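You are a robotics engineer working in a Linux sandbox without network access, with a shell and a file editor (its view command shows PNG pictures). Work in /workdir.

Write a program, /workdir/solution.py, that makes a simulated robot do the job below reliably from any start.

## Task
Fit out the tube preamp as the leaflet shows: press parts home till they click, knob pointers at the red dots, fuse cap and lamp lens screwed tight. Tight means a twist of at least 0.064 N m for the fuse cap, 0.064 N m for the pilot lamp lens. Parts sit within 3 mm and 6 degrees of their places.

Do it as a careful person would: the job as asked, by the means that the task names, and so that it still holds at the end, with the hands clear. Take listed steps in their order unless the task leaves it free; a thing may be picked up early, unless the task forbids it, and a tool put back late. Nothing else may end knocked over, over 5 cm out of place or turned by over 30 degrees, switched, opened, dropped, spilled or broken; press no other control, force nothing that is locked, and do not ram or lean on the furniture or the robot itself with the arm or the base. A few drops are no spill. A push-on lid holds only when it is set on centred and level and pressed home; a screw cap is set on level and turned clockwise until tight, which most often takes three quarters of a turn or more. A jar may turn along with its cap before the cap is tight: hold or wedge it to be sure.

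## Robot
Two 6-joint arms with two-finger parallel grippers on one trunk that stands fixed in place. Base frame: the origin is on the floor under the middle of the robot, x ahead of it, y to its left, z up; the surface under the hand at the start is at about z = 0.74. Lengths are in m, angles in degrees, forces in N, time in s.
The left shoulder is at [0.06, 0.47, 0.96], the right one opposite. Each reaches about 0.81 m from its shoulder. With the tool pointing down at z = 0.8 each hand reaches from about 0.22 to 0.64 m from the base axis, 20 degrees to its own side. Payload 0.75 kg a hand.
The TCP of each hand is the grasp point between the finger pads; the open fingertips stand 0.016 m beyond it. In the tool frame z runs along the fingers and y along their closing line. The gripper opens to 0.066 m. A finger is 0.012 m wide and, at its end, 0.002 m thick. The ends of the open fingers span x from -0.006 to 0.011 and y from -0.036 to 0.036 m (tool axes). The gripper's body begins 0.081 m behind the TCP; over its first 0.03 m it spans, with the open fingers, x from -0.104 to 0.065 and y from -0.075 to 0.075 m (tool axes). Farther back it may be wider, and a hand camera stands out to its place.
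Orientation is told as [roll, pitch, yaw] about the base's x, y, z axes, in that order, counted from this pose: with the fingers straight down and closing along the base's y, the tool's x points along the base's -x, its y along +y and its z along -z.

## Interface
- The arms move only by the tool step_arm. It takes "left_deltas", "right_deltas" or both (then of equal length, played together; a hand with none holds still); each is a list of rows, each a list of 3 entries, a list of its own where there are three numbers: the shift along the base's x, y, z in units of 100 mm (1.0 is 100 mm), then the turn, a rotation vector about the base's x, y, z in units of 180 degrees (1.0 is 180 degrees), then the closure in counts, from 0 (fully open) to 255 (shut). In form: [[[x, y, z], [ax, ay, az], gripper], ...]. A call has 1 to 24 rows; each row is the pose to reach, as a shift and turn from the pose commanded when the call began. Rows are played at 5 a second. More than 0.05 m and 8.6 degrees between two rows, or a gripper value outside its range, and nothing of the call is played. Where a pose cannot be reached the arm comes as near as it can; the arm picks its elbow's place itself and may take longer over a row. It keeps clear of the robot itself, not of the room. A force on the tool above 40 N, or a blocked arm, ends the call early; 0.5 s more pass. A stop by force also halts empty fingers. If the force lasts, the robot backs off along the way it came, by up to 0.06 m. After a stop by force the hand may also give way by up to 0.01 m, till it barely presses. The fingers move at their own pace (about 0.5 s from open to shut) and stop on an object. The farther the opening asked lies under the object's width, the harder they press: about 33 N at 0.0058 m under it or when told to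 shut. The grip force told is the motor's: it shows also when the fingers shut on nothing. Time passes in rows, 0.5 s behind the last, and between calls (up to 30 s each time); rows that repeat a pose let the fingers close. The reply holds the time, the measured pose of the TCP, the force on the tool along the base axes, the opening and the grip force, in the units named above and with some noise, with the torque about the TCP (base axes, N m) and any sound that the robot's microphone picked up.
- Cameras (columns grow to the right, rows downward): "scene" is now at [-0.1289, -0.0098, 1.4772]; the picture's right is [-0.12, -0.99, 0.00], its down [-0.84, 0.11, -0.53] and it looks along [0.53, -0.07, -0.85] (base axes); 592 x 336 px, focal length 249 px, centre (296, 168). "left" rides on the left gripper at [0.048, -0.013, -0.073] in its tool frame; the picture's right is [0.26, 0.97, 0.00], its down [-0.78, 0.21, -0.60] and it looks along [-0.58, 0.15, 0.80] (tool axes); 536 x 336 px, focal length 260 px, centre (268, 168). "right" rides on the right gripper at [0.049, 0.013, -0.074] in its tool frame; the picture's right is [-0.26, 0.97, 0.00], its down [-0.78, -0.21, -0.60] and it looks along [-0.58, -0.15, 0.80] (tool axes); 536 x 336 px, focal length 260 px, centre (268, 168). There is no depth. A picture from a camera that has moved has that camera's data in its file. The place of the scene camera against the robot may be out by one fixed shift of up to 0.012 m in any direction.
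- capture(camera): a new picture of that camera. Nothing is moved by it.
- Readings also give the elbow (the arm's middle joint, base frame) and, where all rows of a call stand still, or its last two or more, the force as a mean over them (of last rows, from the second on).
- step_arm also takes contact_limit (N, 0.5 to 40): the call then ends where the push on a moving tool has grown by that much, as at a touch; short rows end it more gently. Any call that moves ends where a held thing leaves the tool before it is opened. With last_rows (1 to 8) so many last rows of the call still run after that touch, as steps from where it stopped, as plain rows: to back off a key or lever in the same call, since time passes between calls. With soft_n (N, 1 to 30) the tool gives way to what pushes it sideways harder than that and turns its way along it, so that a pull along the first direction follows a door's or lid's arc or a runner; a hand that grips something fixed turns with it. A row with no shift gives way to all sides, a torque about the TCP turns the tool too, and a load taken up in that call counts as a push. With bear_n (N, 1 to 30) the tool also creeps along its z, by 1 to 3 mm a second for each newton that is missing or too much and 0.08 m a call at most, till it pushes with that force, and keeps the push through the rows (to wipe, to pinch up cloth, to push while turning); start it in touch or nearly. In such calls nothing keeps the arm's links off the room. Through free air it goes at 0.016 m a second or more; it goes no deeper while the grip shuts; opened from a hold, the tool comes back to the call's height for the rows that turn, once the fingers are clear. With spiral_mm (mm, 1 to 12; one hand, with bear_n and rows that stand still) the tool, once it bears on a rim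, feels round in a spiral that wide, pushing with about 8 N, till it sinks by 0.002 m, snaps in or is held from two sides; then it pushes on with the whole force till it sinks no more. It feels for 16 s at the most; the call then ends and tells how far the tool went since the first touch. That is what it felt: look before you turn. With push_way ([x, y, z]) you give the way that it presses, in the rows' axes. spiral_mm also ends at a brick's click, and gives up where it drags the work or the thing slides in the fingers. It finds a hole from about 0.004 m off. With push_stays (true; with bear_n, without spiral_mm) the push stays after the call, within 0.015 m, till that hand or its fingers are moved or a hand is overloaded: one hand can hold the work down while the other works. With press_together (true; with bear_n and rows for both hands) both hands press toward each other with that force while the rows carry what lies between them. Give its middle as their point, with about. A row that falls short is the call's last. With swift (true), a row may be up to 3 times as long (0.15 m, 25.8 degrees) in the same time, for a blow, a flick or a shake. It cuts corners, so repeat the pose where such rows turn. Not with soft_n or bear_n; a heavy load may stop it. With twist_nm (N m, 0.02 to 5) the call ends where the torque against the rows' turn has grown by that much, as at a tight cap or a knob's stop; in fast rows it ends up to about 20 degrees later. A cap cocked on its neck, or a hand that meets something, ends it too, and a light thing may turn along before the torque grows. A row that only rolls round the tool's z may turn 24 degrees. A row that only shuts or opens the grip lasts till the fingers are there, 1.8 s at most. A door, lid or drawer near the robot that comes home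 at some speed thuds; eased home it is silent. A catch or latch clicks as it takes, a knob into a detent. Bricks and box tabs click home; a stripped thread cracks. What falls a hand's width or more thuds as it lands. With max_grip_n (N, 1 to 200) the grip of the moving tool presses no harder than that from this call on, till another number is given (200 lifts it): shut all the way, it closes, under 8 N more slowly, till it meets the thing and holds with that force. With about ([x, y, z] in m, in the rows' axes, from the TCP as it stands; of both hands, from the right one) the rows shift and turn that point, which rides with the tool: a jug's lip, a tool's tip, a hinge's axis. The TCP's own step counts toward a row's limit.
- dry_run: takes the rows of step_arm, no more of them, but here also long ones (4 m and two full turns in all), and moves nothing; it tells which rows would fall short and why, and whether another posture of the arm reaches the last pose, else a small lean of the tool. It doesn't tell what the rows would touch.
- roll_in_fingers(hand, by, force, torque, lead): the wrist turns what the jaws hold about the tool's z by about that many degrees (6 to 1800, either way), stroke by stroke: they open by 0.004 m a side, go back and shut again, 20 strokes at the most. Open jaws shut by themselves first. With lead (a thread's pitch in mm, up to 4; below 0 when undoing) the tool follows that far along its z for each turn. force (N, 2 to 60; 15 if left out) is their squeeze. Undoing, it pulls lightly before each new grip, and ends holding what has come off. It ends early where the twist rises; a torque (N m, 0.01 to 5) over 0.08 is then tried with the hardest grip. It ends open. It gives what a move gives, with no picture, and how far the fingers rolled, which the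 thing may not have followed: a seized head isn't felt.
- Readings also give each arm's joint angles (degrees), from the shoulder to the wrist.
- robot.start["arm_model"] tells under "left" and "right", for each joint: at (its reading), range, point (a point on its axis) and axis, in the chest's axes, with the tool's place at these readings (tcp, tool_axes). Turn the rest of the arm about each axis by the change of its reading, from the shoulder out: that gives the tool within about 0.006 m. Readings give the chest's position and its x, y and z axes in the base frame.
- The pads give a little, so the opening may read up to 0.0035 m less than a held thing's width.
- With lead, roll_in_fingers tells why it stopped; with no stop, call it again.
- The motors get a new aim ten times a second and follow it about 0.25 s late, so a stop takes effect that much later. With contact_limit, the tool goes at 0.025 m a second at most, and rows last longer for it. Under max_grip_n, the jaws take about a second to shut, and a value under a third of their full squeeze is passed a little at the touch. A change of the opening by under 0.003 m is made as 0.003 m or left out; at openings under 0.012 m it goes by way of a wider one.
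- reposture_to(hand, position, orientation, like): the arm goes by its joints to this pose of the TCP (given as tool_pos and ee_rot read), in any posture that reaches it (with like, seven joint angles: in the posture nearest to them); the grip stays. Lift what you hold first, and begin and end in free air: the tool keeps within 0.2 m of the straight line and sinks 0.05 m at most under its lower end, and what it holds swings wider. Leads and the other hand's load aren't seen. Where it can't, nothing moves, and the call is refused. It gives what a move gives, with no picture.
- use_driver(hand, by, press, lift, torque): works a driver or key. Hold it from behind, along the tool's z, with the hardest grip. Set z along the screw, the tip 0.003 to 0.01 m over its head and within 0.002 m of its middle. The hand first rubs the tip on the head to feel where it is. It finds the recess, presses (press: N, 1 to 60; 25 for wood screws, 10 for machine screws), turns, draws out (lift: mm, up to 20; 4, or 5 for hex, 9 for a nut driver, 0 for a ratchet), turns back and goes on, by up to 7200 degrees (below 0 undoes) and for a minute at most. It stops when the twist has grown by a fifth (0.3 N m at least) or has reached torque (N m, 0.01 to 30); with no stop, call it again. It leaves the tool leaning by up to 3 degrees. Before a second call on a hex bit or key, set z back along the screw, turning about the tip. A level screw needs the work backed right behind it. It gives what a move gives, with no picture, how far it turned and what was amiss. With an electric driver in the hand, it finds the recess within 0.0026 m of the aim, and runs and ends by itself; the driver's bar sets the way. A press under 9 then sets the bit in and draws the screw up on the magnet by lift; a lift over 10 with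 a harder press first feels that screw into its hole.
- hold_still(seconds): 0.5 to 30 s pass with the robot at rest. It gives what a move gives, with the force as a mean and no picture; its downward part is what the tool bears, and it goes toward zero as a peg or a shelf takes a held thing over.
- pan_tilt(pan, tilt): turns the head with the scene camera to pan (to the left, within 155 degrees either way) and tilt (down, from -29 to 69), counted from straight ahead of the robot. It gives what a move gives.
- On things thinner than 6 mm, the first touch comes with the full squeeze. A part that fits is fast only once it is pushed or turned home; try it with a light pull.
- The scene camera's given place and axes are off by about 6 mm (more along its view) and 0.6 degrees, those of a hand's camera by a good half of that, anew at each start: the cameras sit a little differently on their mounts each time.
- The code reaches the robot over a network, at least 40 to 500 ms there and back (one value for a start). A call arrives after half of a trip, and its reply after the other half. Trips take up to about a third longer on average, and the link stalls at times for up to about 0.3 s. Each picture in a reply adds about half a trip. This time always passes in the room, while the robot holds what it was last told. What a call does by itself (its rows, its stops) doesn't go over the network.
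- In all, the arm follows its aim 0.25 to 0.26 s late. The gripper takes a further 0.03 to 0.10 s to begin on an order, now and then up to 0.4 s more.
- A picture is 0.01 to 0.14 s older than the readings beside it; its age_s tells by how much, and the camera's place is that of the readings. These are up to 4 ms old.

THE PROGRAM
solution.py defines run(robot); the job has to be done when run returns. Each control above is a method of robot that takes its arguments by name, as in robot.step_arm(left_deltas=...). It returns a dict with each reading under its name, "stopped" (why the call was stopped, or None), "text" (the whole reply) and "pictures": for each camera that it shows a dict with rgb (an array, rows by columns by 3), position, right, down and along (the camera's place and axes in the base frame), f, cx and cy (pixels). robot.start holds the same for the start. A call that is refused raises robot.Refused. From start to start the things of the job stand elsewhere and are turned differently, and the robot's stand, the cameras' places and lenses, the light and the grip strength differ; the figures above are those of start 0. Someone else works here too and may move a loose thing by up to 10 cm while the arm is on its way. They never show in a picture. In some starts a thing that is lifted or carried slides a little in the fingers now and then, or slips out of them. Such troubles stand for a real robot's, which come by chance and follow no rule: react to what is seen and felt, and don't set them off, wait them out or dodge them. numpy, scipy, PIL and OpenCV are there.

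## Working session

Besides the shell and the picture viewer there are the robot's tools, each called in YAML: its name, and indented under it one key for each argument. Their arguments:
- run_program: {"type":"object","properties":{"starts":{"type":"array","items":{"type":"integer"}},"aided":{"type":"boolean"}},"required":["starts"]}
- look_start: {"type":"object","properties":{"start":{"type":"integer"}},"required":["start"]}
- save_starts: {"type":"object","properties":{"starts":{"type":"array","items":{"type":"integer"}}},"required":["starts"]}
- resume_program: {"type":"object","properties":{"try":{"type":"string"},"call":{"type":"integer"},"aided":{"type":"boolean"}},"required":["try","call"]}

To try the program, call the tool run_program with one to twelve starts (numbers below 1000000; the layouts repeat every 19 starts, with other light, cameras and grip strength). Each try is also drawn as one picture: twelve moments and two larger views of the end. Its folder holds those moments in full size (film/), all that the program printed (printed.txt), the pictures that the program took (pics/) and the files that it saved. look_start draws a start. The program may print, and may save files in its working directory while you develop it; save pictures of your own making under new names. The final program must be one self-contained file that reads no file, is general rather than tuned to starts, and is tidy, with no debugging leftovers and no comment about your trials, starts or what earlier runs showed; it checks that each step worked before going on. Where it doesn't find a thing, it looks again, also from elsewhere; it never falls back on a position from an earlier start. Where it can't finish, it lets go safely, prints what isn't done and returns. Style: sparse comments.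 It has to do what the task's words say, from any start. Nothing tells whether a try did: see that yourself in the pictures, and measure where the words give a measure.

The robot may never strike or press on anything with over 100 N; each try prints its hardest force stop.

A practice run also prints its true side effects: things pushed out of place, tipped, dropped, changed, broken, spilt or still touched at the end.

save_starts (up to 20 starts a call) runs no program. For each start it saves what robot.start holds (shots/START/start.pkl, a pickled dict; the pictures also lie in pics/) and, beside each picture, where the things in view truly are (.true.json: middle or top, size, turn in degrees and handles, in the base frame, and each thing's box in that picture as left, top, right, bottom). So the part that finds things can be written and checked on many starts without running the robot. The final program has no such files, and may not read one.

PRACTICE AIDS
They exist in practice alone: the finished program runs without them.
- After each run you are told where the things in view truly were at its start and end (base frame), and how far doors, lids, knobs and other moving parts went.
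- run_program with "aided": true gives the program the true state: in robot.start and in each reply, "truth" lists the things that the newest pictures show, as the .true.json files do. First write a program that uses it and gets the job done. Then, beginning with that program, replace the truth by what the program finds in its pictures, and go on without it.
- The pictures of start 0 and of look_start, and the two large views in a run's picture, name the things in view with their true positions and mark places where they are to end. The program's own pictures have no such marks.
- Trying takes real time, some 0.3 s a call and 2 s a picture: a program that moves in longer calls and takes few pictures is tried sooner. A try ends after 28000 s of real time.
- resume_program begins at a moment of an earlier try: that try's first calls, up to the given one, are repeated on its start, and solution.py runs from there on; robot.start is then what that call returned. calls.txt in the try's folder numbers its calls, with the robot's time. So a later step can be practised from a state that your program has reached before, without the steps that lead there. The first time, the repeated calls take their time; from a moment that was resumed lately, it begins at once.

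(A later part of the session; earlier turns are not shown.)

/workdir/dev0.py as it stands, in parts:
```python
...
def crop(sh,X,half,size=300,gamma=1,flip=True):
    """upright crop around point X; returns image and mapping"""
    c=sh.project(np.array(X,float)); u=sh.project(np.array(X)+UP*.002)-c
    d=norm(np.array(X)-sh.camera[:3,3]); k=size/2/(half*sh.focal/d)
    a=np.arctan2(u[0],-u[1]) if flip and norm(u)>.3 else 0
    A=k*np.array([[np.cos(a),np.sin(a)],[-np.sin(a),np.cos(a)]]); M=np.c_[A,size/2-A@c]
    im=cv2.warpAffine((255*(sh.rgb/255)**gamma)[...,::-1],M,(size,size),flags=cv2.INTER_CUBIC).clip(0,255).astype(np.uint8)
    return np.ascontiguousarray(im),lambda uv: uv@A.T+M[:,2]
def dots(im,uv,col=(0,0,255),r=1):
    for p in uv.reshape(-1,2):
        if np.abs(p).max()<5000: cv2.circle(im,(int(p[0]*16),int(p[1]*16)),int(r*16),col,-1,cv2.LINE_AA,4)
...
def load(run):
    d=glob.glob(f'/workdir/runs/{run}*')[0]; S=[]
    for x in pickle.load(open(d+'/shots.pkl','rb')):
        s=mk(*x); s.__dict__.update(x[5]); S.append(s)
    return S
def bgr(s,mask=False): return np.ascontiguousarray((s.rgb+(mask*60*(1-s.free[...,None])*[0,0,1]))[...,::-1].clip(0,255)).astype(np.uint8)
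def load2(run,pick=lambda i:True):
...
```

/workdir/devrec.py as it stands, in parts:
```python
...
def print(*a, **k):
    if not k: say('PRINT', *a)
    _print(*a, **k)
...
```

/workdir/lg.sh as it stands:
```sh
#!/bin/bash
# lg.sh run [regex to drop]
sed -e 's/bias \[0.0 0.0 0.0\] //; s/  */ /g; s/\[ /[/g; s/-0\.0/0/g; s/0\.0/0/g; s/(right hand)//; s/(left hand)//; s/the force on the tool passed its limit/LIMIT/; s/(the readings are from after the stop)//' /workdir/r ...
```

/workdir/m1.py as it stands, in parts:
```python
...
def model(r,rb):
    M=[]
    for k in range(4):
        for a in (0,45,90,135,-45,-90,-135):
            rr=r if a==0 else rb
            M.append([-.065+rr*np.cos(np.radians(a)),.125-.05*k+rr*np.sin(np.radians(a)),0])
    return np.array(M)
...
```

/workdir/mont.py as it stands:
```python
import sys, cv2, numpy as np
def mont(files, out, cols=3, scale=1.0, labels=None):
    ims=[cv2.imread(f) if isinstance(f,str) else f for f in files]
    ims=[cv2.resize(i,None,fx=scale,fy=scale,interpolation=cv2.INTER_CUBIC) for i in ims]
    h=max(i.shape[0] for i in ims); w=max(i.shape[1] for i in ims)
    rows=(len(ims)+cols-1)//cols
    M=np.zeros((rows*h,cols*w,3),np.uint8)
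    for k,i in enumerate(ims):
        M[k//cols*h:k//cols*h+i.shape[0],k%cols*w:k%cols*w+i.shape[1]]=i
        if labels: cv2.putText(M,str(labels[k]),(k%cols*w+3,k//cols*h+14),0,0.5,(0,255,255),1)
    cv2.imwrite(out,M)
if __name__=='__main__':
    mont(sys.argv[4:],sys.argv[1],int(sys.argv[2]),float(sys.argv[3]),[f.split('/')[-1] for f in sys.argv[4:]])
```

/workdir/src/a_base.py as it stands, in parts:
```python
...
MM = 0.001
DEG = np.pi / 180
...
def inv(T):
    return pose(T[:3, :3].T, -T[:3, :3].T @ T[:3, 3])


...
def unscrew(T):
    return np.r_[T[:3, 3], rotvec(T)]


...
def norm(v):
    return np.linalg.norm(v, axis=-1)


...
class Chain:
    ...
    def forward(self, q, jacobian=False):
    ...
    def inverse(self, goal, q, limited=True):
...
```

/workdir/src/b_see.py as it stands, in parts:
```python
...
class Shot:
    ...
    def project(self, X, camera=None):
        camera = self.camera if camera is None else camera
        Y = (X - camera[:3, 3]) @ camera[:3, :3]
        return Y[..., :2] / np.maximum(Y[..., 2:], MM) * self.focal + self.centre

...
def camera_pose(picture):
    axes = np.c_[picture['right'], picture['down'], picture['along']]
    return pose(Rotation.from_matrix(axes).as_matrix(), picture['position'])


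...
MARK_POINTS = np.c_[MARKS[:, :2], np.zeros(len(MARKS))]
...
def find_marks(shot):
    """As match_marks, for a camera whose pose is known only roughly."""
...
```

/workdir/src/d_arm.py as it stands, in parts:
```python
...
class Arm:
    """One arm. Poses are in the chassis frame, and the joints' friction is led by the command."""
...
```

```bash
cd /workdir && echo S15; ./lg.sh 015_start15 "zzz" 200 | head -150
```

```text
S15
 0 : start 15 [11, 13, 'hard']
 105 fuse FUSE: wall 115
 143 fuse FUSE: wall 159
 182 fuse FUSE: wall 203
 220 fuse FUSE: wall 247
 259 fuse FUSE: wall 289
 297 fuse FUSE: PRINT GAVE UP no fuse could be fitted at FUSE
 297 cap FUSE: wall 333
 297 cap FUSE: move right [20 -335 -27] h20 t0 [-58 -131 37] h46 t0
 302 cap FUSE:pre locate 0.54 0.71 [-1.2 1.0 0] yaw 0 | err [2.2 1.0 0] yaw -0 tilt 0
 311 cap FUSE:at locate 0.52 0.76 [0.1 0.3 0] yaw 0 | err [2.3 1.3 0] yaw -0 tilt 0
 311 cap FUSE:at grasp error [0 -0.7 -1.3]
 314 cap FUSE:shut width 19.6
 314 cap FUSE:shut load 0.73 moved [0.7 0.1 1.0] tilt 1 yaw 0 | err [2.4 1.7 -0.2] yaw 1 tilt 1
 320 cap FUSE:high load 0.66 moved [-0.3 -0.1 -1.3] tilt 1 yaw 25 
 325 cap FUSE:hover load 0.63 moved [0.3 0.2 1.6] tilt 2 yaw 26 | err [2.2 1.4 0.5] yaw 27 tilt 1
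 325 cap FUSE:hover hover error [-0.6 0.4 -0.5 -0.6 1.7 0.2]
 328 cap FUSE:down lowered [0 0.2 5.4] F [-0.7 -1.5 11.7]
 330 cap FUSE:down nudged [0.1 0.2 5.2] F [11.2 11.4 12.4]
 347 cap FUSE:down >> the right tool went since the first touch: [0009, 0002, 0001]
 347 cap FUSE:down load 0.60 moved [0 -0.2 -0.2] tilt 1 yaw 25 | err [2.1 0.5 -0.6] yaw 27 tilt 0
 347 cap FUSE:down entered [-0.7 0.3 5.4] F [1.9 1.3 10.9]
 352 cap FUSE:high load 0.65 moved [-0.6 0.2 -1.9] tilt 2 yaw 25 
 359 cap FUSE:hover load 0.69 moved [0.6 0 2.3] tilt 3 yaw 25 | err [2.2 0.3 -0.7] yaw 27 tilt 1
 359 cap FUSE:hover hover error [-2.7 -1.1 -3.7 -0.7 2.6 0]
 363 cap FUSE:hover load 0.71 moved [0 0 0] tilt 1 yaw 25 | err [2.4 0.5 -0.8] yaw 27 tilt 0
 363 cap FUSE:hover hover error [-3.4 -1.5 -5.8 -0.3 1.3 -0.3]
 371 cap FUSE:hover load 0.57 moved [0 0 0] tilt 0 yaw 26 
 371 cap FUSE:hover hover error [0.2 0.5 -1.2 0 0 0.1]
 374 cap FUSE:down lowered [1.4 0.6 4.9] F [8.2 7.9 12.4]
 374 cap FUSE:down load 0.59 moved [1.0 -1.0 2.3] tilt 2 yaw 25 
 374 cap FUSE:down entered [0.2 -0.5 5.8] F [8.2 7.9 12.4]
 378 cap FUSE:high load 0.63 moved [-1.7 0.6 -5.1] tilt 5 yaw 25 
 385 cap FUSE:hover load 0.63 moved [0.6 0.1 2.9] tilt 3 yaw 25 | err [2.1 0.7 -0.7] yaw 28 tilt 1
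 385 cap FUSE:hover hover error [-1.3 -0.3 0.3 -0.8 2.8 0]
 389 cap FUSE:hover load 0.71 moved [-0.1 0 -0.2] tilt 2 yaw 25 | err [2.0 0.6 -0.5] yaw 27 tilt 0
 389 cap FUSE:hover hover error [-3.3 -2.6 -5.5 -0.6 1.5 -0.2]
 393 cap FUSE:hover load 0.65 moved [0.4 -0.3 0.9] tilt 2 yaw 26 | err [2.2 -0.3 -0.5] yaw 28 tilt 1
 393 cap FUSE:hover hover error [-3.2 -0.4 -4.5 -0.8 1.5 0.1]
 398 cap FUSE:hover load 0.59 moved [0 -0.3 -0.5] tilt 0 yaw 25 | err [2.4 0.4 -0.1] yaw 28 tilt 2
 398 cap FUSE:hover hover error [-2.0 1.3 -5.1 0.1 0.1 0.1]
 400 cap FUSE:down lowered [-1.8 0.5 5.8] F [4.3 5.1 13.0]
 402 cap FUSE:down nudged [-1.7 0.5 5.9] F [0.8 1.9 4.4]
 418 cap FUSE:down >> the right tool went since the first touch: [0045, 0003, 0052] / stopped in row 2 : sank;=
 418 cap FUSE:down load 0.61 moved [0 -0.3 0.9] tilt 2 yaw 25 | err [2.2 0.2 0] yaw 28 tilt 0
 418 cap FUSE:down entered [2.2 -0.1 1.0] F [14.5 14.3 5.5]
 421 cap FUSE:after inspect 0.62 [1.0 0 3.7 0.3 0.4 0] | err [0.8 0 2.7] yaw 28 tilt 0
 421 cap FUSE:screw heading 106 tilt 0
 435 cap FUSE:screw inspect 0.29 [-0.9 -0.1 -0.5 -0.1 -0.1 0] | err [-1.2 0 -1.5] yaw 28 tilt 0
 438 cap FUSE:screw width 19.8
 444 cap FUSE:screw stroke 120 wound 0.30 M [-35.0 25.0 4.0] F [19.9 19.3 -3.7] w 19.8 [2.3 0.9 0.4]
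 459 cap FUSE:screw inspect 0.33 [0.4 -0.2 -0.4 0.1 -0.1 0] | err [0.1 -0.2 -1.4] yaw 270 tilt 0
 462 cap FUSE:screw width 19.8
 468 cap FUSE:screw stroke 120 wound 0.48 M [-41.0 6.0 3.0] F [23.8 22.4 -3.6] w 19.9 [2.4 0.5 -0.3]
 480 cap FUSE:screw inspect 0.39 [0.5 -0.4 -0.2 -0.1 -0.1 0] | err [0.2 -0.4 -0.2] yaw 152 tilt 0
 483 cap FUSE:screw width 20.3
 490 cap FUSE:screw stroke 120 wound 0.40 M [12.0 -32.0 4.0] F [-8.7 -7.5 -9.8] w 19.8 [0.7 0.9 0.6]
 502 cap FUSE:screw inspect 0.29 [-0.2 0.6 6.7 -0.1 0 0] | err [-0.5 0.6 6.7] yaw 29 tilt 0
 506 cap FUSE:screw width 19.8
 512 cap FUSE:screw stroke 120 wound 0.45 M [-37.0 24.0 9.0] F [21.9 20.8 -1.6] w 19.8 [2.9 0 -0.1]
 526 cap FUSE:screw inspect 0.29 [0.5 -0.2 2.1 -0.1 0.5 0] | err [0.3 -0.2 2.1] yaw 245 tilt 0
 529 cap FUSE:screw width 19.8
 534 cap FUSE:screw stroke 120 wound 03 M [-33.0 24.0 2.0] F [21.5 21.9 -1.5] w 19.9 [2.8 0.1 -0.6]
 542 cap FUSE:screw inspect 0.29 [-0.3 0.3 6.4 -0.2 0 0] | err [-0.6 0.4 7.4] yaw 122 tilt 0
 546 cap FUSE:screw width 19.8
 550 cap FUSE:screw stroke 120 wound 0.28 M [-42.0 12.0 9.0] F [22.1 20 -2.0] w 19.9 [2.6 0.1 -0.5]
 557 cap FUSE:screw inspect 0.18 [0.9 -0.2 1.0 -0.1 0 0] | err [0.6 -0.1 2.0] yaw 1 tilt 0
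 560 cap FUSE:screw width 19.8
 566 cap FUSE:screw stroke 120 wound 0.45 M [-42.0 12.0 13.0] F [19.4 18.2 -0.7] w 19.8 [1.6 0.3 -0.6]
 575 cap FUSE:screw inspect 0.74 [0.1 -0.3 -1.2 -0.3 -0.1 0] | err [-0.2 -0.2 -0.2] yaw 242 tilt 0
 578 cap FUSE:screw width 19.9
 583 cap FUSE:screw stroke 120 wound 0.20 M [23.0 -31.0 5.0] F [-16.8 -17.4 3.5] w 19.8 [1.1 -0.7 -1.4]
 594 cap FUSE:screw inspect 0.71 [0.6 -0.9 -1.7 -0.2 0.2 0] | err [0.4 -0.9 0.3] yaw 120 tilt 0
 598 cap FUSE:screw width 19.8
 603 cap FUSE:screw >> stopped in row 19 : the torque grew by the amount asked;=
 603 cap FUSE:screw stroke 111 wound 00 M [-2.0 -16.0 -16.0] F [-4.2 -2.1 -0.9] w 19.9 [0.5 -0.7 -1.9]
 621 cap FUSE:screw inspect 0.76 [0.7 -0.8 -1.8 -0.3 0.3 0] | err [0.5 -0.7 0.2] yaw 13 tilt 0
 624 cap FUSE:screw width 20.1
 627 cap FUSE:screw >> stopped in row 5 : the torque grew by the amount asked;=
 627 cap FUSE:screw stroke 20 wound 00 M [17.0 -35.0 -11.0] F [-1.4 -2.0 0] w 19.8 [0.6 1.2 -2.7]
 644 cap FUSE:screw inspect 0.76 [0.1 -0.3 -1.6 -0.5 0.2 0] | err [-0.2 -0.2 0.4] yaw 14 tilt 0
 647 cap FUSE:screw width 19.8
 649 cap FUSE:screw >> stopped in row 3 : the torque grew by the amount asked;=
 649 cap FUSE:screw stroke 5 wound 00 M [28.0 -26.0 -16.0] F [-3.6 -3.6 0] w 19.8 [-0.9 -0.1 -1.9]
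 664 cap FUSE:screw inspect 0.67 [0 -0.3 -1.7 0 0.1 0] | err [-0.3 -0.2 0.3] yaw 19 tilt 0
 666 cap FUSE:screw width 19.8
 668 cap FUSE:screw >> stopped in row 4 : the torque grew by the amount asked;=
 668 cap FUSE:screw stroke 17 wound 00 M [4.0 -10 -14.0] F [4.5 4.1 0.9] w 19.4 [0 0.3 -1.8]
 674 cap FUSE:screw DONE latched False
 677 cap FUSE:screw wall 1176
```

```bash
cd /workdir && echo S16; ./lg.sh 015_start16 "zzz" 180 | head -120; echo S12; ./lg.sh 015_start12
```

```text
S16
 0 : start 16 [0, 3, 7, 12]
 73 recti RECTIF: wall 80
 108 recti RECTIF: wall 123
 115 recti RECTIF: move left [149 271 6] h-50 t32 [59 -19 50] h-50 t32
 119 recti RECTIF:pre locate 0.37 0.73 [1.2 0.5 0] yaw 0 | err [-0.3 0.1 0] yaw 0 tilt 0
 125 recti RECTIF:at locate 0.44 0.69 [0.5 -1.0 0] yaw 0 | err [0.2 -0.9 0] yaw 0 tilt 0
 125 recti RECTIF:at grasp error [-0.9 0.9 0.6]
 127 recti RECTIF:shut width 28.2
 127 recti RECTIF:shut load 0.75 moved [0 0 0] tilt 0 yaw -0 | err [-0.6 -0.8 0] yaw 0 tilt 0
 134 recti RECTIF:high load 0.64 moved [-0.1 -0.1 -0.5] tilt 0 yaw -0 | err [-0.2 0.1 0.2] yaw 0 tilt 1
 141 recti RECTIF:hover load 0.63 moved [0.1 0 0] tilt 0 yaw -0 | err [-0.3 -0.4 0] yaw 0 tilt 1
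 141 recti RECTIF:hover hover error [-0.3 0.5 -4.0 0 0.1 0]
 144 recti RECTIF:down lowered [0.2 -0.3 0.7] F [13.6 -10.1 6.0]
 144 recti RECTIF:down load 0.65 moved [0 0 0] tilt 0 yaw -0 | err [0.1 -0.1 -0.3] yaw 0 tilt 0
 144 recti RECTIF:down entered [0.2 -0.3 0.7] F [13.6 -10.1 6.0]
 146 recti RECTIF:down push 8 [58.9 -18.4 51.1] [13.3 -10.3 13.6]
 148 recti RECTIF:down >> heard: snap
 148 recti RECTIF:down push 14 [59.2 -18.3 50.4] [15.1 -10.7 17.2]
 150 recti RECTIF:after inspect 0.83 [0 0.2 -0.4 -0.2 -0.2 0] | err [-0.1 0.3 -0.4] yaw 0 tilt 0
 154 recti RECTIF:after DONE latched True
 154 tube V4: wall 205
 154 tube V4: move left [-43 300 -8] h-20 t20 [0 -20 36] h-43 t20
 160 tube V4:pre locate 0.46 0.79 [0.7 0.1 0] yaw 0 | err [0 -0.3 0] yaw 0 tilt 0
 169 tube V4:at locate 0.39 0.88 [-0.3 0 0] yaw 0 | err [-0.3 -0.3 0] yaw 0 tilt 0
 169 tube V4:at grasp error [0.8 -0.1 -0.2]
 172 tube V4:shut width 19.2
 172 tube V4:shut load 0.83 moved [-0.6 -0.4 0] tilt 0 yaw -0 | err [-0.7 -0.8 0.5] yaw 0 tilt 0
 179 tube V4:high load 0.59 moved [0 0 0] tilt 0 yaw -23 | err [0.2 -0.4 -0.9] yaw -23 tilt 0
 184 tube V4:hover load 0.64 moved [0 0 0] tilt 0 yaw -23 | err [0.6 -1.0 1.2] yaw -23 tilt 0
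 184 tube V4:hover hover error [-0.5 -0.1 -1.8 0 0.2 0]
 186 tube V4:down lowered [0.2 -0.3 1.3] F [2.6 -3.5 4.8]
 186 tube V4:down load 0.67 moved [0 0 0] tilt 0 yaw -23 | err [0.2 -0.3 0.3] yaw -23 tilt 0
 186 tube V4:down entered [0.2 -0.3 1.3] F [2.6 -3.5 4.8]
 188 tube V4:down push 8 [1.0 -20.8 36.1] [-9.9 10.3 11.1]
 190 tube V4:down >> heard: snap
 190 tube V4:down push 14 [1.2 -21.1 35.1] [-5.7 5.4 14.3]
 192 tube V4:after inspect 0.79 [0.4 -0.3 0 0.2 0.6 0] | err [0.7 -0.4 0] yaw -23 tilt 0
 196 tube V4:after DONE latched True
 196 shiel V4: wall 274
 202 shiel V4: relay right [88 -275 -6] h40 t8 [-186 -51 -18] h59 t8
 206 shiel V4:pre locate 0.40 0.56 [-0.6 -0.1 0] yaw 0 | err [0.7 0.9 0.5] yaw 0 tilt 0
 212 shiel V4:at locate 0.34 0.61 [0 -0.1 0] yaw 0 | err [0.7 0.8 0.5] yaw 0 tilt 0
 212 shiel V4:at grasp error [-0.6 -0.1 -1.3]
 215 shiel V4:shut width 25.4
 215 shiel V4:shut load 0.84 moved [-0.4 -2.4 0.7] tilt 1 yaw 0 | err [0 0.4 0.9] yaw 0 tilt 0
 225 shiel V4:high load 0.66 moved [-0.7 0.1 -1.1] tilt 2 yaw 19 | err [0.6 0.3 -0.1] yaw 19 tilt 1
 233 shiel V4:hover load 0.71 moved [0.6 0.3 1.6] tilt 2 yaw 19 | err [0.1 -0.1 -1.3] yaw 10 tilt 1
 233 shiel V4:hover hover error [-2.7 -3.4 -2.8 -1.4 1.5 -0.2]
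 242 shiel V4:hover load 0.68 moved [0 0 0] tilt 0 yaw 20 bias [-0.9 0.6 0.1] | err [-0.3 -1.2 -2.0] yaw 10 tilt 1
 242 shiel V4:hover hover error [0.1 0.9 0.5 0.1 -0.2 0.2]
 249 shiel V4: wall 348
 254 shiel V4: move left [-188 -46 -19] h-60 t24 [0 -20 69] h-43 t24
 258 shiel V4:pre locate 0.34 0.65 [1.1 1.6 0] yaw 20 | err [-0.3 0.3 0.5] yaw 10 tilt 0
 266 shiel V4:at locate 0.34 0.73 [-0.1 0.6 0] yaw 20 | err [-0.4 0.9 0.5] yaw 10 tilt 0
 266 shiel V4:at grasp error [0 -0.6 0]
 268 shiel V4:shut width 25.4
 268 shiel V4:shut load 0.84 moved [-0.7 -0.7 -0.5] tilt 1 yaw 20 | err [-0.6 1.3 0.4] yaw 10 tilt 0
 274 shiel V4:high load 0.67 moved [0.1 0 0.2] tilt 1 yaw 36 | err [-1.5 0.6 0.4] yaw 27 tilt 0
 281 shiel V4:hover load 0.68 moved [0 0 0] tilt 0 yaw 36 | err [-1.4 0.6 1.0] yaw 27 tilt 0
 281 shiel V4:hover hover error [0 0.9 -1.5 0.4 0.2 0.1]
 286 shiel V4:down lowered [-0.3 0.6 24.9] F [3.5 -2.6 5.4]
 286 shiel V4:down load 0.74 moved [0 0 0] tilt 1 yaw 36 | err [-1.0 0.5 0.9] yaw 27 tilt 0
 286 shiel V4:down entered [-0.3 0.6 24.9] F [3.5 -2.6 5.4]
 288 shiel V4:after inspect 0.73 [-0.4 -0.1 1.7 -0.2 0 0] | err [-0.4 0 0.7] yaw 26 tilt 0
 290 shiel V4:press goal left [1 -21 81] h-43 t20
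 298 shiel V4:press touch [2.8 -21.4 83.1] [7.3 -6.4 4.2]
 299 shiel V4:press push 8 [1.6 -19.9 81.9] [1.3 -0.9 11.6]
 301 shiel V4:press >> heard: pop, snap
 301 shiel V4:press push 14 [0.5 -19.1 80.8] [4.9 -5.4 17.2]
 302 shiel V4:press >> heard: snap
 302 shiel V4:press push 20 [0.7 -19.3 80.8] [-7.8 7.4 17.4]
 306 shiel V4:press DONE latched True
 306 lens POWER: wall 436
 311 lens POWER: move right [89 -335 -30] h20 t4 [-58 -83 24] h47 t4
 314 lens POWER:pre locate 0.32 0.63 [-0.1 0.6 0] yaw 0 
 325 lens POWER:at locate 0.37 0.68 [-0.1 -0.3 0] yaw 0 
 325 lens POWER:at grasp error [0.6 1.6 -0.3]
 327 lens POWER:shut width 19.1
 327 lens POWER:shut load 0.84 moved [0.5 -2.7 -1.0] tilt 1 yaw -0 
 336 lens POWER:high load 0.59 moved [1.8 2.7 4.2] tilt 5 yaw 27 
 338 lens POWER:hover load 0.62 moved [0 0 0] tilt 2 yaw 27 
 338 lens POWER:hover hover error [-2.8 -1.0 -7.0 -0.7 1.4 0.1]
 341 lens POWER:hover load 0.63 moved [-0.1 -0.3 1.4] tilt 2 yaw 27 
 341 lens POWER:hover hover error [-2.4 -0.5 -8.8 -1.1 2.0 0]
 345 lens POWER:hover load 0.61 moved [-0.3 0.4 1.6] tilt 3 yaw 27 
 345 lens POWER:hover hover error [-3.1 -0.9 -7.8 -1.1 2.5 0.1]
 348 lens POWER:hover load 0.60 moved [-0.1 0.2 1.2] tilt 3 yaw 27 
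 348 lens POWER:hover hover error [-3.2 -0.7 -8.3 -0.7 2.5 0]
 348 lens POWER:hover PRINT POWER: the lamp lens could not be held over its place
 348 lens POWER:hover PRINT GAVE UP stuck with a load
 353 lens POWER:hover wall 525
S12
 0 : start 12 [3, 6, 7, 10]
 91 : PRINT Traceback (most recent call last):
 File "solution.py", line 1506, in run
 job = Job(robot); job.survey()
 ~~~~~~~~~~^^
 File "solution.py", line 923, in survey
 raise Trouble(f'the {arm.side} camera could not make out the chassis')
<run_path>.Trouble: the right camera could not make out the chassis

 91 : wall 101
```

```bash
cd /workdir && cat > t2.py <<'F'
import pickle,sys,numpy as np
np.set_printoptions(precision=2,suppress=True,linewidth=220,floatmode='fixed')
L=pickle.load(open(f'runs/{sys.argv[1]}/log.pkl','rb'))
a,b=float(sys.argv[2]),float(sys.argv[3])
D=180/np.pi
for e in L:
    if a<=e['t']<=b:
        print('%5.1f %-6s n%-2d'%(e['t'],e['tag'].split(':')[1],len(e['aims'])),'dq',((e['q']-e['q0'])*D)[1:5],'aim-q',((e['aims'][-1]-e['q'])*D)[1:5],'drag',e['drag'][1:5].astype(int),'trim',(e['trim']*D)[1:5],'tool',(e['tool'][:3,3]*1000).round(1), 'q',(e['q']*D)[1:3].round(0))
F
python3 t2.py 015_start16 327 349; echo; python3 t2.py 015_start15 350 400
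```

```text
327.4 shut   n3  dq [ 0.10 -0.18  0.01  0.08] aim-q [-0.52 -0.70  0.02  0.08] drag [ 1 -1  1 -1] trim [-1.24 -0.51  0.01  0.27] tool [  89.50 -333.40  -30.40] q [60.00 49.00]
330.0 lift   n6  dq [-1.04 -1.13  0.21  3.08] aim-q [-2.79 -0.17 -0.07 -0.38] drag [-1 -1  1  1] trim [-1.24 -0.51  0.01  0.27] tool [  87.60 -333.20  -14.50] q [58.00 47.00]
335.8 high   n22 dq [  2.77 -16.78   0.32  14.76] aim-q [-0.72 -1.43 -0.16  0.59] drag [ 1  1  1 -1] trim [-1.52 -0.08 -0.12 -0.25] tool [-59.40 -82.80  43.80] q [61.00 31.00]
338.0 hover  n3  dq [ -4.03  10.93  -0.49 -10.21] aim-q [-2.51  0.32 -0.18 -0.59] drag [ 1  1 -1 -1] trim [-1.52 -0.93 -0.23  0.27] tool [-58.00 -83.00  28.60] q [57.00 42.00]
340.3 hover  n4  dq [-0.49 -1.68 -0.20  2.37] aim-q [-2.53 -0.44 -0.06 -0.23] drag [-1 -1 -1  1] trim [-1.52 -0.41 -0.12 -0.12] tool [-58.20 -83.00  42.20] q [57.00 40.00]
341.3 hover  n1  dq [-0.05  3.19  0.39 -4.04] aim-q [-1.82 -0.18  0.14  0.05] drag [ 1  1  1 -1] trim [-1.52 -0.20 -0.00 -0.32] tool [-57.80 -82.40  26.50] q [57.00 43.00]
343.4 hover  n3  dq [-0.51 -1.64  0.13  2.55] aim-q [-2.56 -0.39  0.01 -0.31] drag [-1 -1  1  1] trim [-1.52 -0.42 -0.00  0.04] tool [-58.20 -83.00  40.00] q [56.00 41.00]
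344.6 hover  n2  dq [-1.21  4.85  0.09 -5.13] aim-q [-1.61  0.15  0.25 -0.72] drag [ 1  1  1 -1] trim [-1.52 -0.17 -0.08 -0.30] tool [-58.40 -83.60  27.70] q [55.00 46.00]
346.8 hover  n3  dq [-1.30  0.04  0.08  1.06] aim-q [-1.83 -1.77  0.08  0.68] drag [-1 -1  1  1] trim [-1.52 -0.21  0.03 -0.42] tool [-59.20 -84.10  40.60] q [54.00 46.00]
348.1 hover  n2  dq [-0.10  2.85  0.35 -3.85] aim-q [-1.69  0.06 -0.04 -0.85] drag [ 1  1  1 -1] trim [-1.23 -0.91  0.03  0.11] tool [-58.60 -83.70  27.50] q [54.00 49.00]

352.5 high   n4  dq [-0.24  1.46  0.01 -1.23] aim-q [-2.45  0.22  0.27 -0.70] drag [-1  1  1 -1] trim [-1.52 -0.03  0.00 -0.33] tool [ -59.50 -132.10   63.80] q [51.00 46.00]
354.8 hover  n2  dq [ 1.95 -2.78  0.51  1.92] aim-q [-0.32 -1.09  0.15  0.42] drag [ 1 -1  1  1] trim [-1.52 -0.11  0.08 -0.42] tool [ -59.00 -130.80   58.70] q [53.00 43.00]
356.2 hover  n2  dq [ 0.92 -0.95 -0.21  0.14] aim-q [-0.80  0.06  0.03 -0.57] drag [ 1 -1 -1 -1] trim [-1.28 -0.47  0.04 -0.05] tool [ -56.70 -130.60   54.40] q [54.00 42.00]
357.6 hover  n2  dq [ 0.10  1.43  0.20 -0.72] aim-q [-0.96  0.15  0.20 -0.48] drag [ 1  1  1 -1] trim [-1.47 -0.03  0.12 -0.23] tool [ -59.50 -132.90   46.10] q [54.00 43.00]
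358.8 hover  n1  dq [-0.12  0.96  0.02 -1.05] aim-q [-0.68 -0.60 -0.13  0.07] drag [ 1  1 -1 -1] trim [-1.47 -0.15  0.08 -0.25] tool [ -59.80 -132.90   42.30] q [54.00 44.00]
361.3 hover  n3  dq [-0.84 -1.14 -0.01  1.88] aim-q [-2.09 -1.31 -0.09  0.50] drag [-1 -1 -1  1] trim [-1.47 -0.65  0.04  0.07] tool [ -59.70 -133.10   56.60] q [53.00 43.00]
362.7 hover  n2  dq [-0.95  4.99 -0.08 -5.25] aim-q [-1.67 -0.79 -0.25  0.11] drag [ 1  1 -1 -1] trim [-1.37 -0.82  0.04  0.20] tool [ -60.60 -133.80   40.20] q [52.00 48.00]
365.1 hover  n3  dq [-0.63 -1.73 -0.12  2.27] aim-q [-2.29 -0.84 -0.07  0.23] drag [-1 -1 -1  1] trim [-1.37 -0.93 -0.05  0.27] tool [ -59.50 -133.70   55.40] q [52.00 46.00]
366.2 hover  n1  dq [-0.10  1.90 -0.10 -2.50] aim-q [-1.02 -0.79 -0.05  0.26] drag [ 1  1 -1 -1] trim [-1.44 -0.65  0.02  0.11] tool [ -59.10 -133.30   46.50] q [52.00 48.00]
367.6 hover  n1  dq [-0.08 -0.13 -0.00 -0.10] aim-q [-0.61 -0.37  0.23 -0.40] drag [ 1  1  1 -1] trim [-1.44 -0.93  0.02  0.27] tool [ -59.20 -131.70   47.90] q [52.00 48.00]
368.8 hover  n1  dq [ 0.08 -0.10 -0.00  0.02] aim-q [-0.63 -0.10  0.27 -0.78] drag [ 1  1  1 -1] trim [-1.42 -0.82  0.06  0.00] tool [ -59.10 -131.50   47.60] q [52.00 48.00]
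370.0 hover  n1  dq [ 0.22 -0.04  0.30 -0.68] aim-q [-0.83  0.16  0.01 -0.48] drag [ 1  1  1 -1] trim [-1.42 -0.62  0.10 -0.33] tool [ -58.30 -129.40   45.70] q [52.00 48.00]
371.2 hover  n1  dq [ 0.00  0.16 -0.20  0.14] aim-q [-0.92  0.27 -0.21 -0.18] drag [ 1  1 -1  1] trim [-1.52 -0.38 -0.04 -0.29] tool [ -58.60 -130.80   44.80] q [52.00 48.00]
373.8 down   n4  dq [ 0.00  0.96 -0.20 -1.48] aim-q [-0.01  0.13  0.01 -0.74] drag [ 1  1 -1 -1] trim [-1.52 -0.22 -0.05 -0.36] tool [ -57.40 -130.80   39.80] q [52.00 49.00]
376.5 down   n5  dq [-1.30 -1.54 -0.12  2.64] aim-q [-2.19 -1.11 -0.07  0.44] drag [-1 -1 -1  1] trim [-1.52 -0.22 -0.05 -0.36] tool [ -57.00 -131.10   60.70] q [51.00 48.00]
378.3 high   n4  dq [-1.77  2.72  0.51 -2.25] aim-q [-2.47  0.12  0.26 -0.55] drag [-1  1  1 -1] trim [-1.44 -0.53  0.02 -0.01] tool [ -58.40 -130.90   64.20] q [49.00 50.00]
380.8 hover  n3  dq [ 4.75 -8.50  0.50  7.88] aim-q [ 0.09 -1.68  0.11  0.83] drag [ 1 -1  1  1] trim [-1.52 -0.37  0.08 -0.20] tool [ -58.10 -131.20   61.00] q [54.00 42.00]
382.4 hover  n3  dq [ 1.31 -1.25 -0.20  0.95] aim-q [-0.53 -0.40 -0.03 -0.43] drag [ 1 -1 -1  1] trim [-1.03 -0.93  0.01  0.27] tool [ -58.20 -132.00   54.50] q [55.00 41.00]
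383.7 hover  n1  dq [ 0.06  1.84  0.33 -1.92] aim-q [-0.64 -0.60 -0.02  0.04] drag [ 1  1  1 -1] trim [-1.21 -0.38  0.07 -0.28] tool [ -59.70 -131.90   44.40] q [55.00 42.00]
384.8 hover  n1  dq [-0.08 -0.20 -0.12 -0.00] aim-q [-0.41 -1.17 -0.32  0.31] drag [ 1 -1 -1  1] trim [-1.21 -0.74 -0.07  0.05] tool [ -58.80 -131.40   46.20] q [55.00 42.00]
387.5 hover  n3  dq [-0.54 -2.04 -0.03  2.30] aim-q [-2.04 -0.70 -0.25  0.15] drag [-1 -1 -1  1] trim [-1.21 -0.77 -0.14  0.07] tool [ -57.60 -130.80   62.20] q [54.00 40.00]
389.0 hover  n2  dq [-1.53  7.16 -0.35 -6.46] aim-q [-2.24 -0.03 -0.09 -0.33] drag [ 1  1 -1 -1] trim [-1.23 -0.50 -0.14 -0.01] tool [ -60.00 -134.70   40.30] q [53.00 47.00]
391.5 hover  n3  dq [-0.53 -1.13 -0.11  1.85] aim-q [-2.24 -0.98 -0.05  0.32] drag [-1 -1 -1  1] trim [-1.23 -0.45 -0.02 -0.07] tool [ -60.20 -135.10   51.50] q [52.00 46.00]
392.8 hover  n1  dq [-0.01  2.01  0.11 -3.01] aim-q [-1.18 -0.65  0.29  0.14] drag [ 1  1  1 -1] trim [-1.35 -0.54  0.04  0.03] tool [ -60.70 -132.40   41.10] q [52.00 48.00]
395.3 hover  n3  dq [-0.56 -1.49  0.09  2.15] aim-q [-2.34 -1.00  0.16  0.32] drag [-1 -1  1  1] trim [-1.35 -0.84  0.11  0.23] tool [ -61.30 -131.60   54.30] q [52.00 47.00]
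396.4 hover  n1  dq [ 0.00  2.02  0.01 -3.12] aim-q [-1.77  0.11  0.34 -0.12] drag [ 1  1  1 -1] trim [-1.47 -0.70  0.11  0.15] tool [ -60.20 -129.90   43.90] q [52.00 49.00]
397.6 hover  n1  dq [-0.28  1.25  0.31 -1.17] aim-q [-1.14 -0.32  0.08  0.12] drag [ 1  1  1 -1] trim [-1.47 -0.44  0.16  0.12] tool [ -60.60 -130.80   40.20] q [51.00 50.00]
```

```bash
cd /workdir && ls runs/015_start16/ && ls runs/015_start16/pics | head -8 && cat runs/015_start16/pics/$(ls runs/015_start16/pics | grep json | tail -2 | head -1) && tail -20 runs/015_start16/calls.txt | cut -c1-200; cat > t3.py <<'F'
from dev0 import *
run=sys.argv[1]; n=int(run.split('start')[1])
st=pickle.load(open(f'shots/{n}/start.pkl','rb'))
L=pickle.load(open(f'runs/{run}/log.pkl','rb'))
f=open(f'runs/{run}/meta.pkl','rb'); A=[]
try:
    while 1: A.append(pickle.load(f))
except Exception: pass
P=[p for p in sorted(glob.glob(f'runs/{run}/pics/*.png'),key=lambda p:int(os.path.basename(p).split('_')[0]))[3:] if 'scene' not in p]
class R: start=st
arms={s:Arm(R,s,np.eye(4)) for s in ('left','right')}
for x,p in zip(A,P):
    m=x[5]; j=json.load(open(p[:-4]+'.json')); e=[e for e in L if e['t']==m['t'] and e['side']==m['side']]
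    if not e: continue
    a=arms[m['side']]; C=camera_pose(j); T=C@inv(a.given_mount); q=a.chain.inverse(T,e[0]['q'],False)
    print('%5.0f %-6s'%(m['t'],m['tag']),(T-a.chain.forward(e[0]['q']))[:3,3]/MM,(q-e[0]['q'])/DEG,(e[0]['q']-e[0]['q0'])[1:5]/DEG)
F
python3 t3.py 015_start16 | tail -32
```

```text
calls.txt
extra.pkl
film
film.png
log.pkl
log.txt
meta.pkl
pics
printed.txt
solution.py
000_left.json
000_left.png
000_right.json
000_right.png
000_scene.json
000_scene.png
005_left.json
005_left.png
{"position": [0.419, -0.0628, 0.892], "right": [-0.5489, 0.8355, 0.0292], "down": [0.5864, 0.3599, 0.7257], "along": [0.5957, 0.4153, -0.6874], "f": 260.1, "cx": 268.0, "cy": 168.0, "age_s": 0.023}184 325.1 s step_arm
185 325.4 s capture
186 327.4 s step_arm
187 327.7 s capture
188 330.0 s step_arm
189 335.8 s step_arm
190 336.1 s capture
191 338.0 s step_arm
192 338.4 s capture
193 340.3 s step_arm
194 341.3 s step_arm
195 341.6 s capture
196 343.4 s step_arm
197 344.6 s step_arm
198 345.0 s capture
199 346.8 s step_arm
200 348.1 s step_arm
201 348.4 s capture
202 352.6 s step_arm
203 353.0 s capture
  144 down   [-0.29 -0.53  0.46] [ 0.08 -0.02 -0.04 -0.13  0.01  0.18] [ 0.06  1.04  0.24 -1.48]
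  150 after  [-0.41 -0.42  0.48] [ 0.08 -0.19  0.32 -0.11 -0.26  0.08] [ 1.26 -0.01 -0.22  0.76]
  160 pre    [-0.78 -0.14  0.04] [ 0.08 -0.11  0.18 -0.18 -0.08  0.24] [-41.19  87.62  -3.53 -37.92]
  169 at     [ 0.12 -0.34  0.16] [ 0.05 -0.01  0.   -0.06 -0.06  0.13] [ 0.16 -0.17  0.32 -0.48]
  172 shut   [-0.15 -0.07  0.18] [ 0.06 -0.05  0.04 -0.3  -0.01  0.35] [ 0.05 -0.12  1.06 -0.07]
  179 high   [ 0.   -0.53  0.84] [ 0.07 -0.06 -0.01 -0.13 -0.07  0.15] [ 33.08 -72.53  -5.08  39.69]
  184 hover  [-1.07  0.06 -1.06] [ 0.08  0.07  0.01 -0.06  0.19  0.15] [ 0.18  0.49 -0.03 -0.66]
  186 down   [-0.15 -0.5   0.29] [ 0.05 -0.01 -0.02 -0.04 -0.04  0.02] [ 0.51  0.37 -0.04 -0.97]
  192 after  [-0.21 -0.62  0.53] [ 0.08  0.02 -0.13 -0.11  0.08  0.14] [ 0.85  0.85  0.14 -0.  ]
  206 pre    [0.14 0.75 0.04] [ 0.07  0.24 -0.49 -0.02  0.3   0.11] [ 62.46 -71.83   2.42  17.63]
  212 at     [0.03 0.64 0.23] [ 0.03  0.2  -0.46  0.08  0.36 -0.03] [0.01 0.01 0.29 0.07]
  215 shut   [-0.07  0.87  0.1 ] [ 0.08  0.11 -0.23 -0.02  0.13  0.1 ] [ 0.43 -1.36  0.08  1.06]
  225 high   [-0.17  0.6  -1.45] [ 0.02  0.3  -0.3   0.1   0.14 -0.06] [-15.71  31.13  -2.99 -17.13]
  233 hover  [-0.2   0.37 -0.35] [ 0.02  0.24 -0.42  0.08  0.44  0.02] [ 0.22  0.39 -0.4   0.19]
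  242 hover  [-0.04  1.48  0.42] [ 0.06  0.21 -0.52  0.09  0.34  0.01] [ 0.01 -0.08 -0.09  0.07]
  258 pre    [-0.49  0.3  -0.37] [ 0.05 -0.07  0.24 -0.1  -0.25  0.08] [ 40.04 -22.91   1.26 -24.53]
  266 at     [-0.52 -0.42  0.44] [ 0.1  -0.07  0.05 -0.17 -0.07  0.19] [ 0.22 -0.17 -0.16  0.15]
  268 shut   [-0.28 -0.35  0.33] [ 0.08 -0.02 -0.03 -0.21  0.03  0.29] [ 0.    0.07  0.56 -0.56]
  274 high   [-0.26 -0.16  0.24] [ 0.07 -0.04  0.04 -0.14 -0.01  0.14] [ 13.01 -49.91  -1.42  37.4 ]
  281 hover  [-0.35  0.07  0.42] [ 0.05 -0.14  0.19 -0.11 -0.07  0.11] [ 0.13 -0.45 -0.06  0.92]
  286 down   [-0.33 -0.27  0.16] [ 0.07 -0.03  0.02 -0.11  0.    0.13] [ 1.5   3.85 -0.02 -5.26]
  288 after  [-0.18 -0.04  0.38] [ 0.03 -0.14  0.21 -0.08 -0.17  0.04] [ 0.09  0.24 -0.13  0.07]
  293 press  [-0.2  -0.41  0.39] [ 0.08 -0.11  0.16 -0.14 -0.16  0.15] [  5.01 -13.65  -0.07  11.14]
  302 press  [-0.2  -0.12  0.2 ] [ 0.03 -0.03  0.02 -0.04  0.01  0.07] [-0.02  0.06 -0.   -0.14]
  314 pre    [0.44 0.58 0.32] [ 0.04  0.15 -0.37  0.01  0.2   0.05] [ 61.3  -64.7   -0.08  15.96]
  325 at     [0.22 0.31 0.05] [ 0.01  0.13 -0.28  0.03  0.2   0.01] [ 0.01 -0.08  0.39 -0.44]
  327 shut   [0.19 0.3  0.01] [ 0.01  0.07 -0.14  0.02  0.06  0.04] [ 0.1  -0.18  0.01  0.08]
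  336 high   [0.34 0.83 0.  ] [ 0.03  0.52 -1.03 -0.01  0.52  0.08] [  2.77 -16.78   0.32  14.76]
  338 hover  [0.12 0.59 0.19] [ 0.06 -0.06  0.1  -0.11 -0.23  0.11] [ -4.03  10.93  -0.49 -10.21]
  341 hover  [0.26 0.63 0.27] [-0.    0.15 -0.34  0.07  0.14 -0.03] [-0.05  3.19  0.39 -4.04]
  345 hover  [0.01 0.93 0.26] [ 0.03  0.24 -0.52  0.11  0.31 -0.05] [-1.21  4.85  0.09 -5.13]
  348 hover  [-0.19  0.75  0.37] [ 0.05  0.12 -0.31  0.02  0.2   0.12] [-0.1   2.85  0.35 -3.85]
```

```bash
cd /workdir && cat > t3.py <<'F'
from dev0 import *
S=load2('015_start12')
ims=[]
for s in S:
    s.camera=s.model.copy()
    m,c,i=find_marks(s); print(s.k,s.side,m,unscrew(inv(s.model)@c)/np.repeat([MM,DEG],3))
    if s.side=='right':
        im=bgr(s); dots(im,s.project(MARK_POINTS,c),(0,0,255) if m>=10 else (255,0,0),1.5); ims.append(im)
cv2.imwrite('v/a.png',np.vstack([np.hstack(ims[:3]),np.hstack(ims[3:6])]))
F
python3 t3.py
```

```text
0 left 35 [ 1.27  4.49  1.6   0.09 -0.43  2.3 ]
1 left 25 [ 2.29 -1.5   0.58 -0.    0.75  0.4 ]
2 left 18 [-1.03  0.73  0.36  0.22 -0.03 -0.13]
3 left 21 [-0.05 -0.86  0.27 -0.16  0.09 -0.02]
4 left 26 [ 0.9   0.43 -0.55  0.22 -0.07  0.03]
5 left 35 [ 0.98 -0.83 -0.29 -0.15 -0.14  0.09]
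6 right 0 [ 0.  0.  0. -0.  0.  0.]
7 right 0 [0. 0. 0. 0. 0. 0.]
8 right 0 [ 0.  0.  0. -0.  0. -0.]
9 right 0 [ 0.  0.  0. -0.  0. -0.]
10 right 21 [-1.19 -2.01  3.76 -0.57  1.55 -3.81]
11 right 0 [ 0.  0.  0. -0.  0. -0.]
12 right 0 [ 0.  0.  0. -0.  0. -0.]
13 right 0 [ 0.  0.  0.  0. -0. -0.]
14 right 0 [ 0.  0.  0. -0.  0. -0.]
15 right 0 [ 0.  0.  0. -0. -0. -0.]
16 right 12 [ 0.75  0.17 -0.4  -0.04 -0.17 -0.05]
17 right 0 [ 0.  0.  0.  0.  0. -0.]
```

View /workdir/v/a.png

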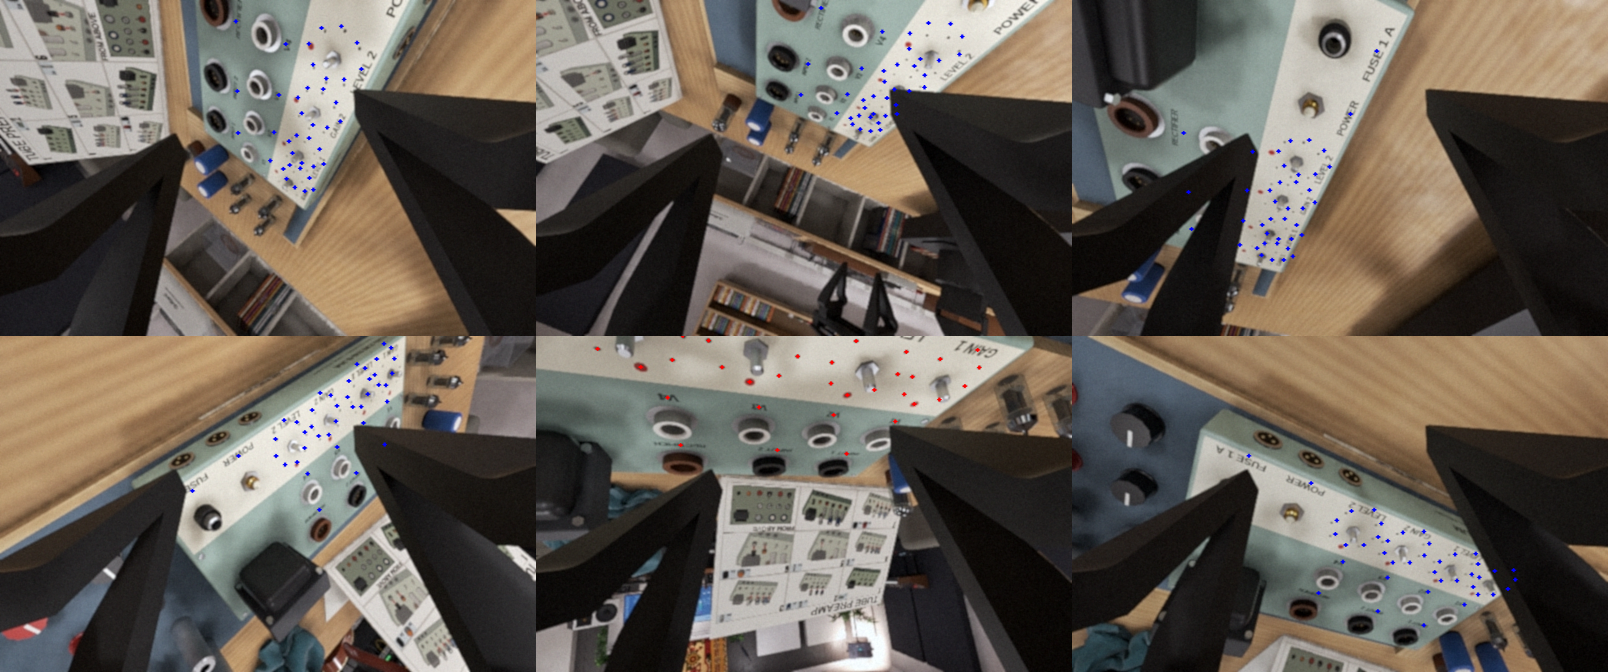

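```bash
cd /workdir && cat > t3.py <<'F'
from dev0 import *
S=load2('015_start12')
ims=[]
for s in S[6:12]:
    s.camera=s.model.copy()
    green = s.rgb[..., 1]
    paint = cv2.morphologyEx(green, cv2.MORPH_CLOSE, np.ones((21, 21), np.uint8))
    inked = (green < 0.78 * paint) & (paint > 110)
    blobs, labels, stats, uv = cv2.connectedComponentsWithStats(inked.astype(np.uint8))
    r, g, b = (np.bincount(labels.ravel(), s.rgb[..., k].ravel(), blobs) for k in range(3))
    small = stats[:, 2:4].max(1) < 22
    P=s.project(MARK_POINTS[:4])
    for p in P:
        k=[k for k in np.argsort(norm(uv-p))[:6] if r[k]>1.15*g[k] and small[k]][:1]
        print([(round(float(norm(uv[j]-p))),int(stats[j,4]),round(r[j]/g[j],2),round(r[j]/b[j],2)) for j in k],end=' ')
    print()
    im,f=crop(s,(-.055,0.01,0),.075,450,flip=False); ims.append(im)
cv2.imwrite('v/a.png',np.vstack([np.hstack(ims[:3]),np.hstack(ims[3:6])]))
F
python3 t3.py
```

```text
[(7, 7, np.float64(1.19), np.float64(1.28))] [(6, 16, np.float64(1.29), np.float64(1.42))] [(3, 23, np.float64(1.45), np.float64(1.54))] [(3, 40, np.float64(1.62), np.float64(1.73))] 
[(13, 8, np.float64(1.23), np.float64(1.34))] [(9, 8, np.float64(1.23), np.float64(1.34))] [(10, 16, np.float64(1.37), np.float64(1.48))] [(11, 31, np.float64(1.58), np.float64(1.68))] 
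[(13, 9, np.float64(1.23), np.float64(1.31))] [(12, 14, np.float64(1.3), np.float64(1.42))] [(10, 18, np.float64(1.44), np.float64(1.55))] [(7, 29, np.float64(1.58), np.float64(1.66))] 
[(9, 8, np.float64(1.22), np.float64(1.31))] [(7, 11, np.float64(1.25), np.float64(1.35))] [(4, 14, np.float64(1.31), np.float64(1.4))] [(2, 16, np.float64(1.36), np.float64(1.44))] 
[(7, 35, np.float64(1.52), np.float64(1.62))] [(3, 47, np.float64(1.63), np.float64(1.77))] [(7, 69, np.float64(1.82), np.float64(1.97))] [(16, 106, np.float64(1.81), np.float64(1.95))] 
[(6, 11, np.float64(1.28), np.float64(1.37))] [(5, 16, np.float64(1.32), np.float64(1.42))] [(5, 16, np.float64(1.4), np.float64(1.51))] [(5, 19, np.float64(1.47), np.float64(1.57))] 
```

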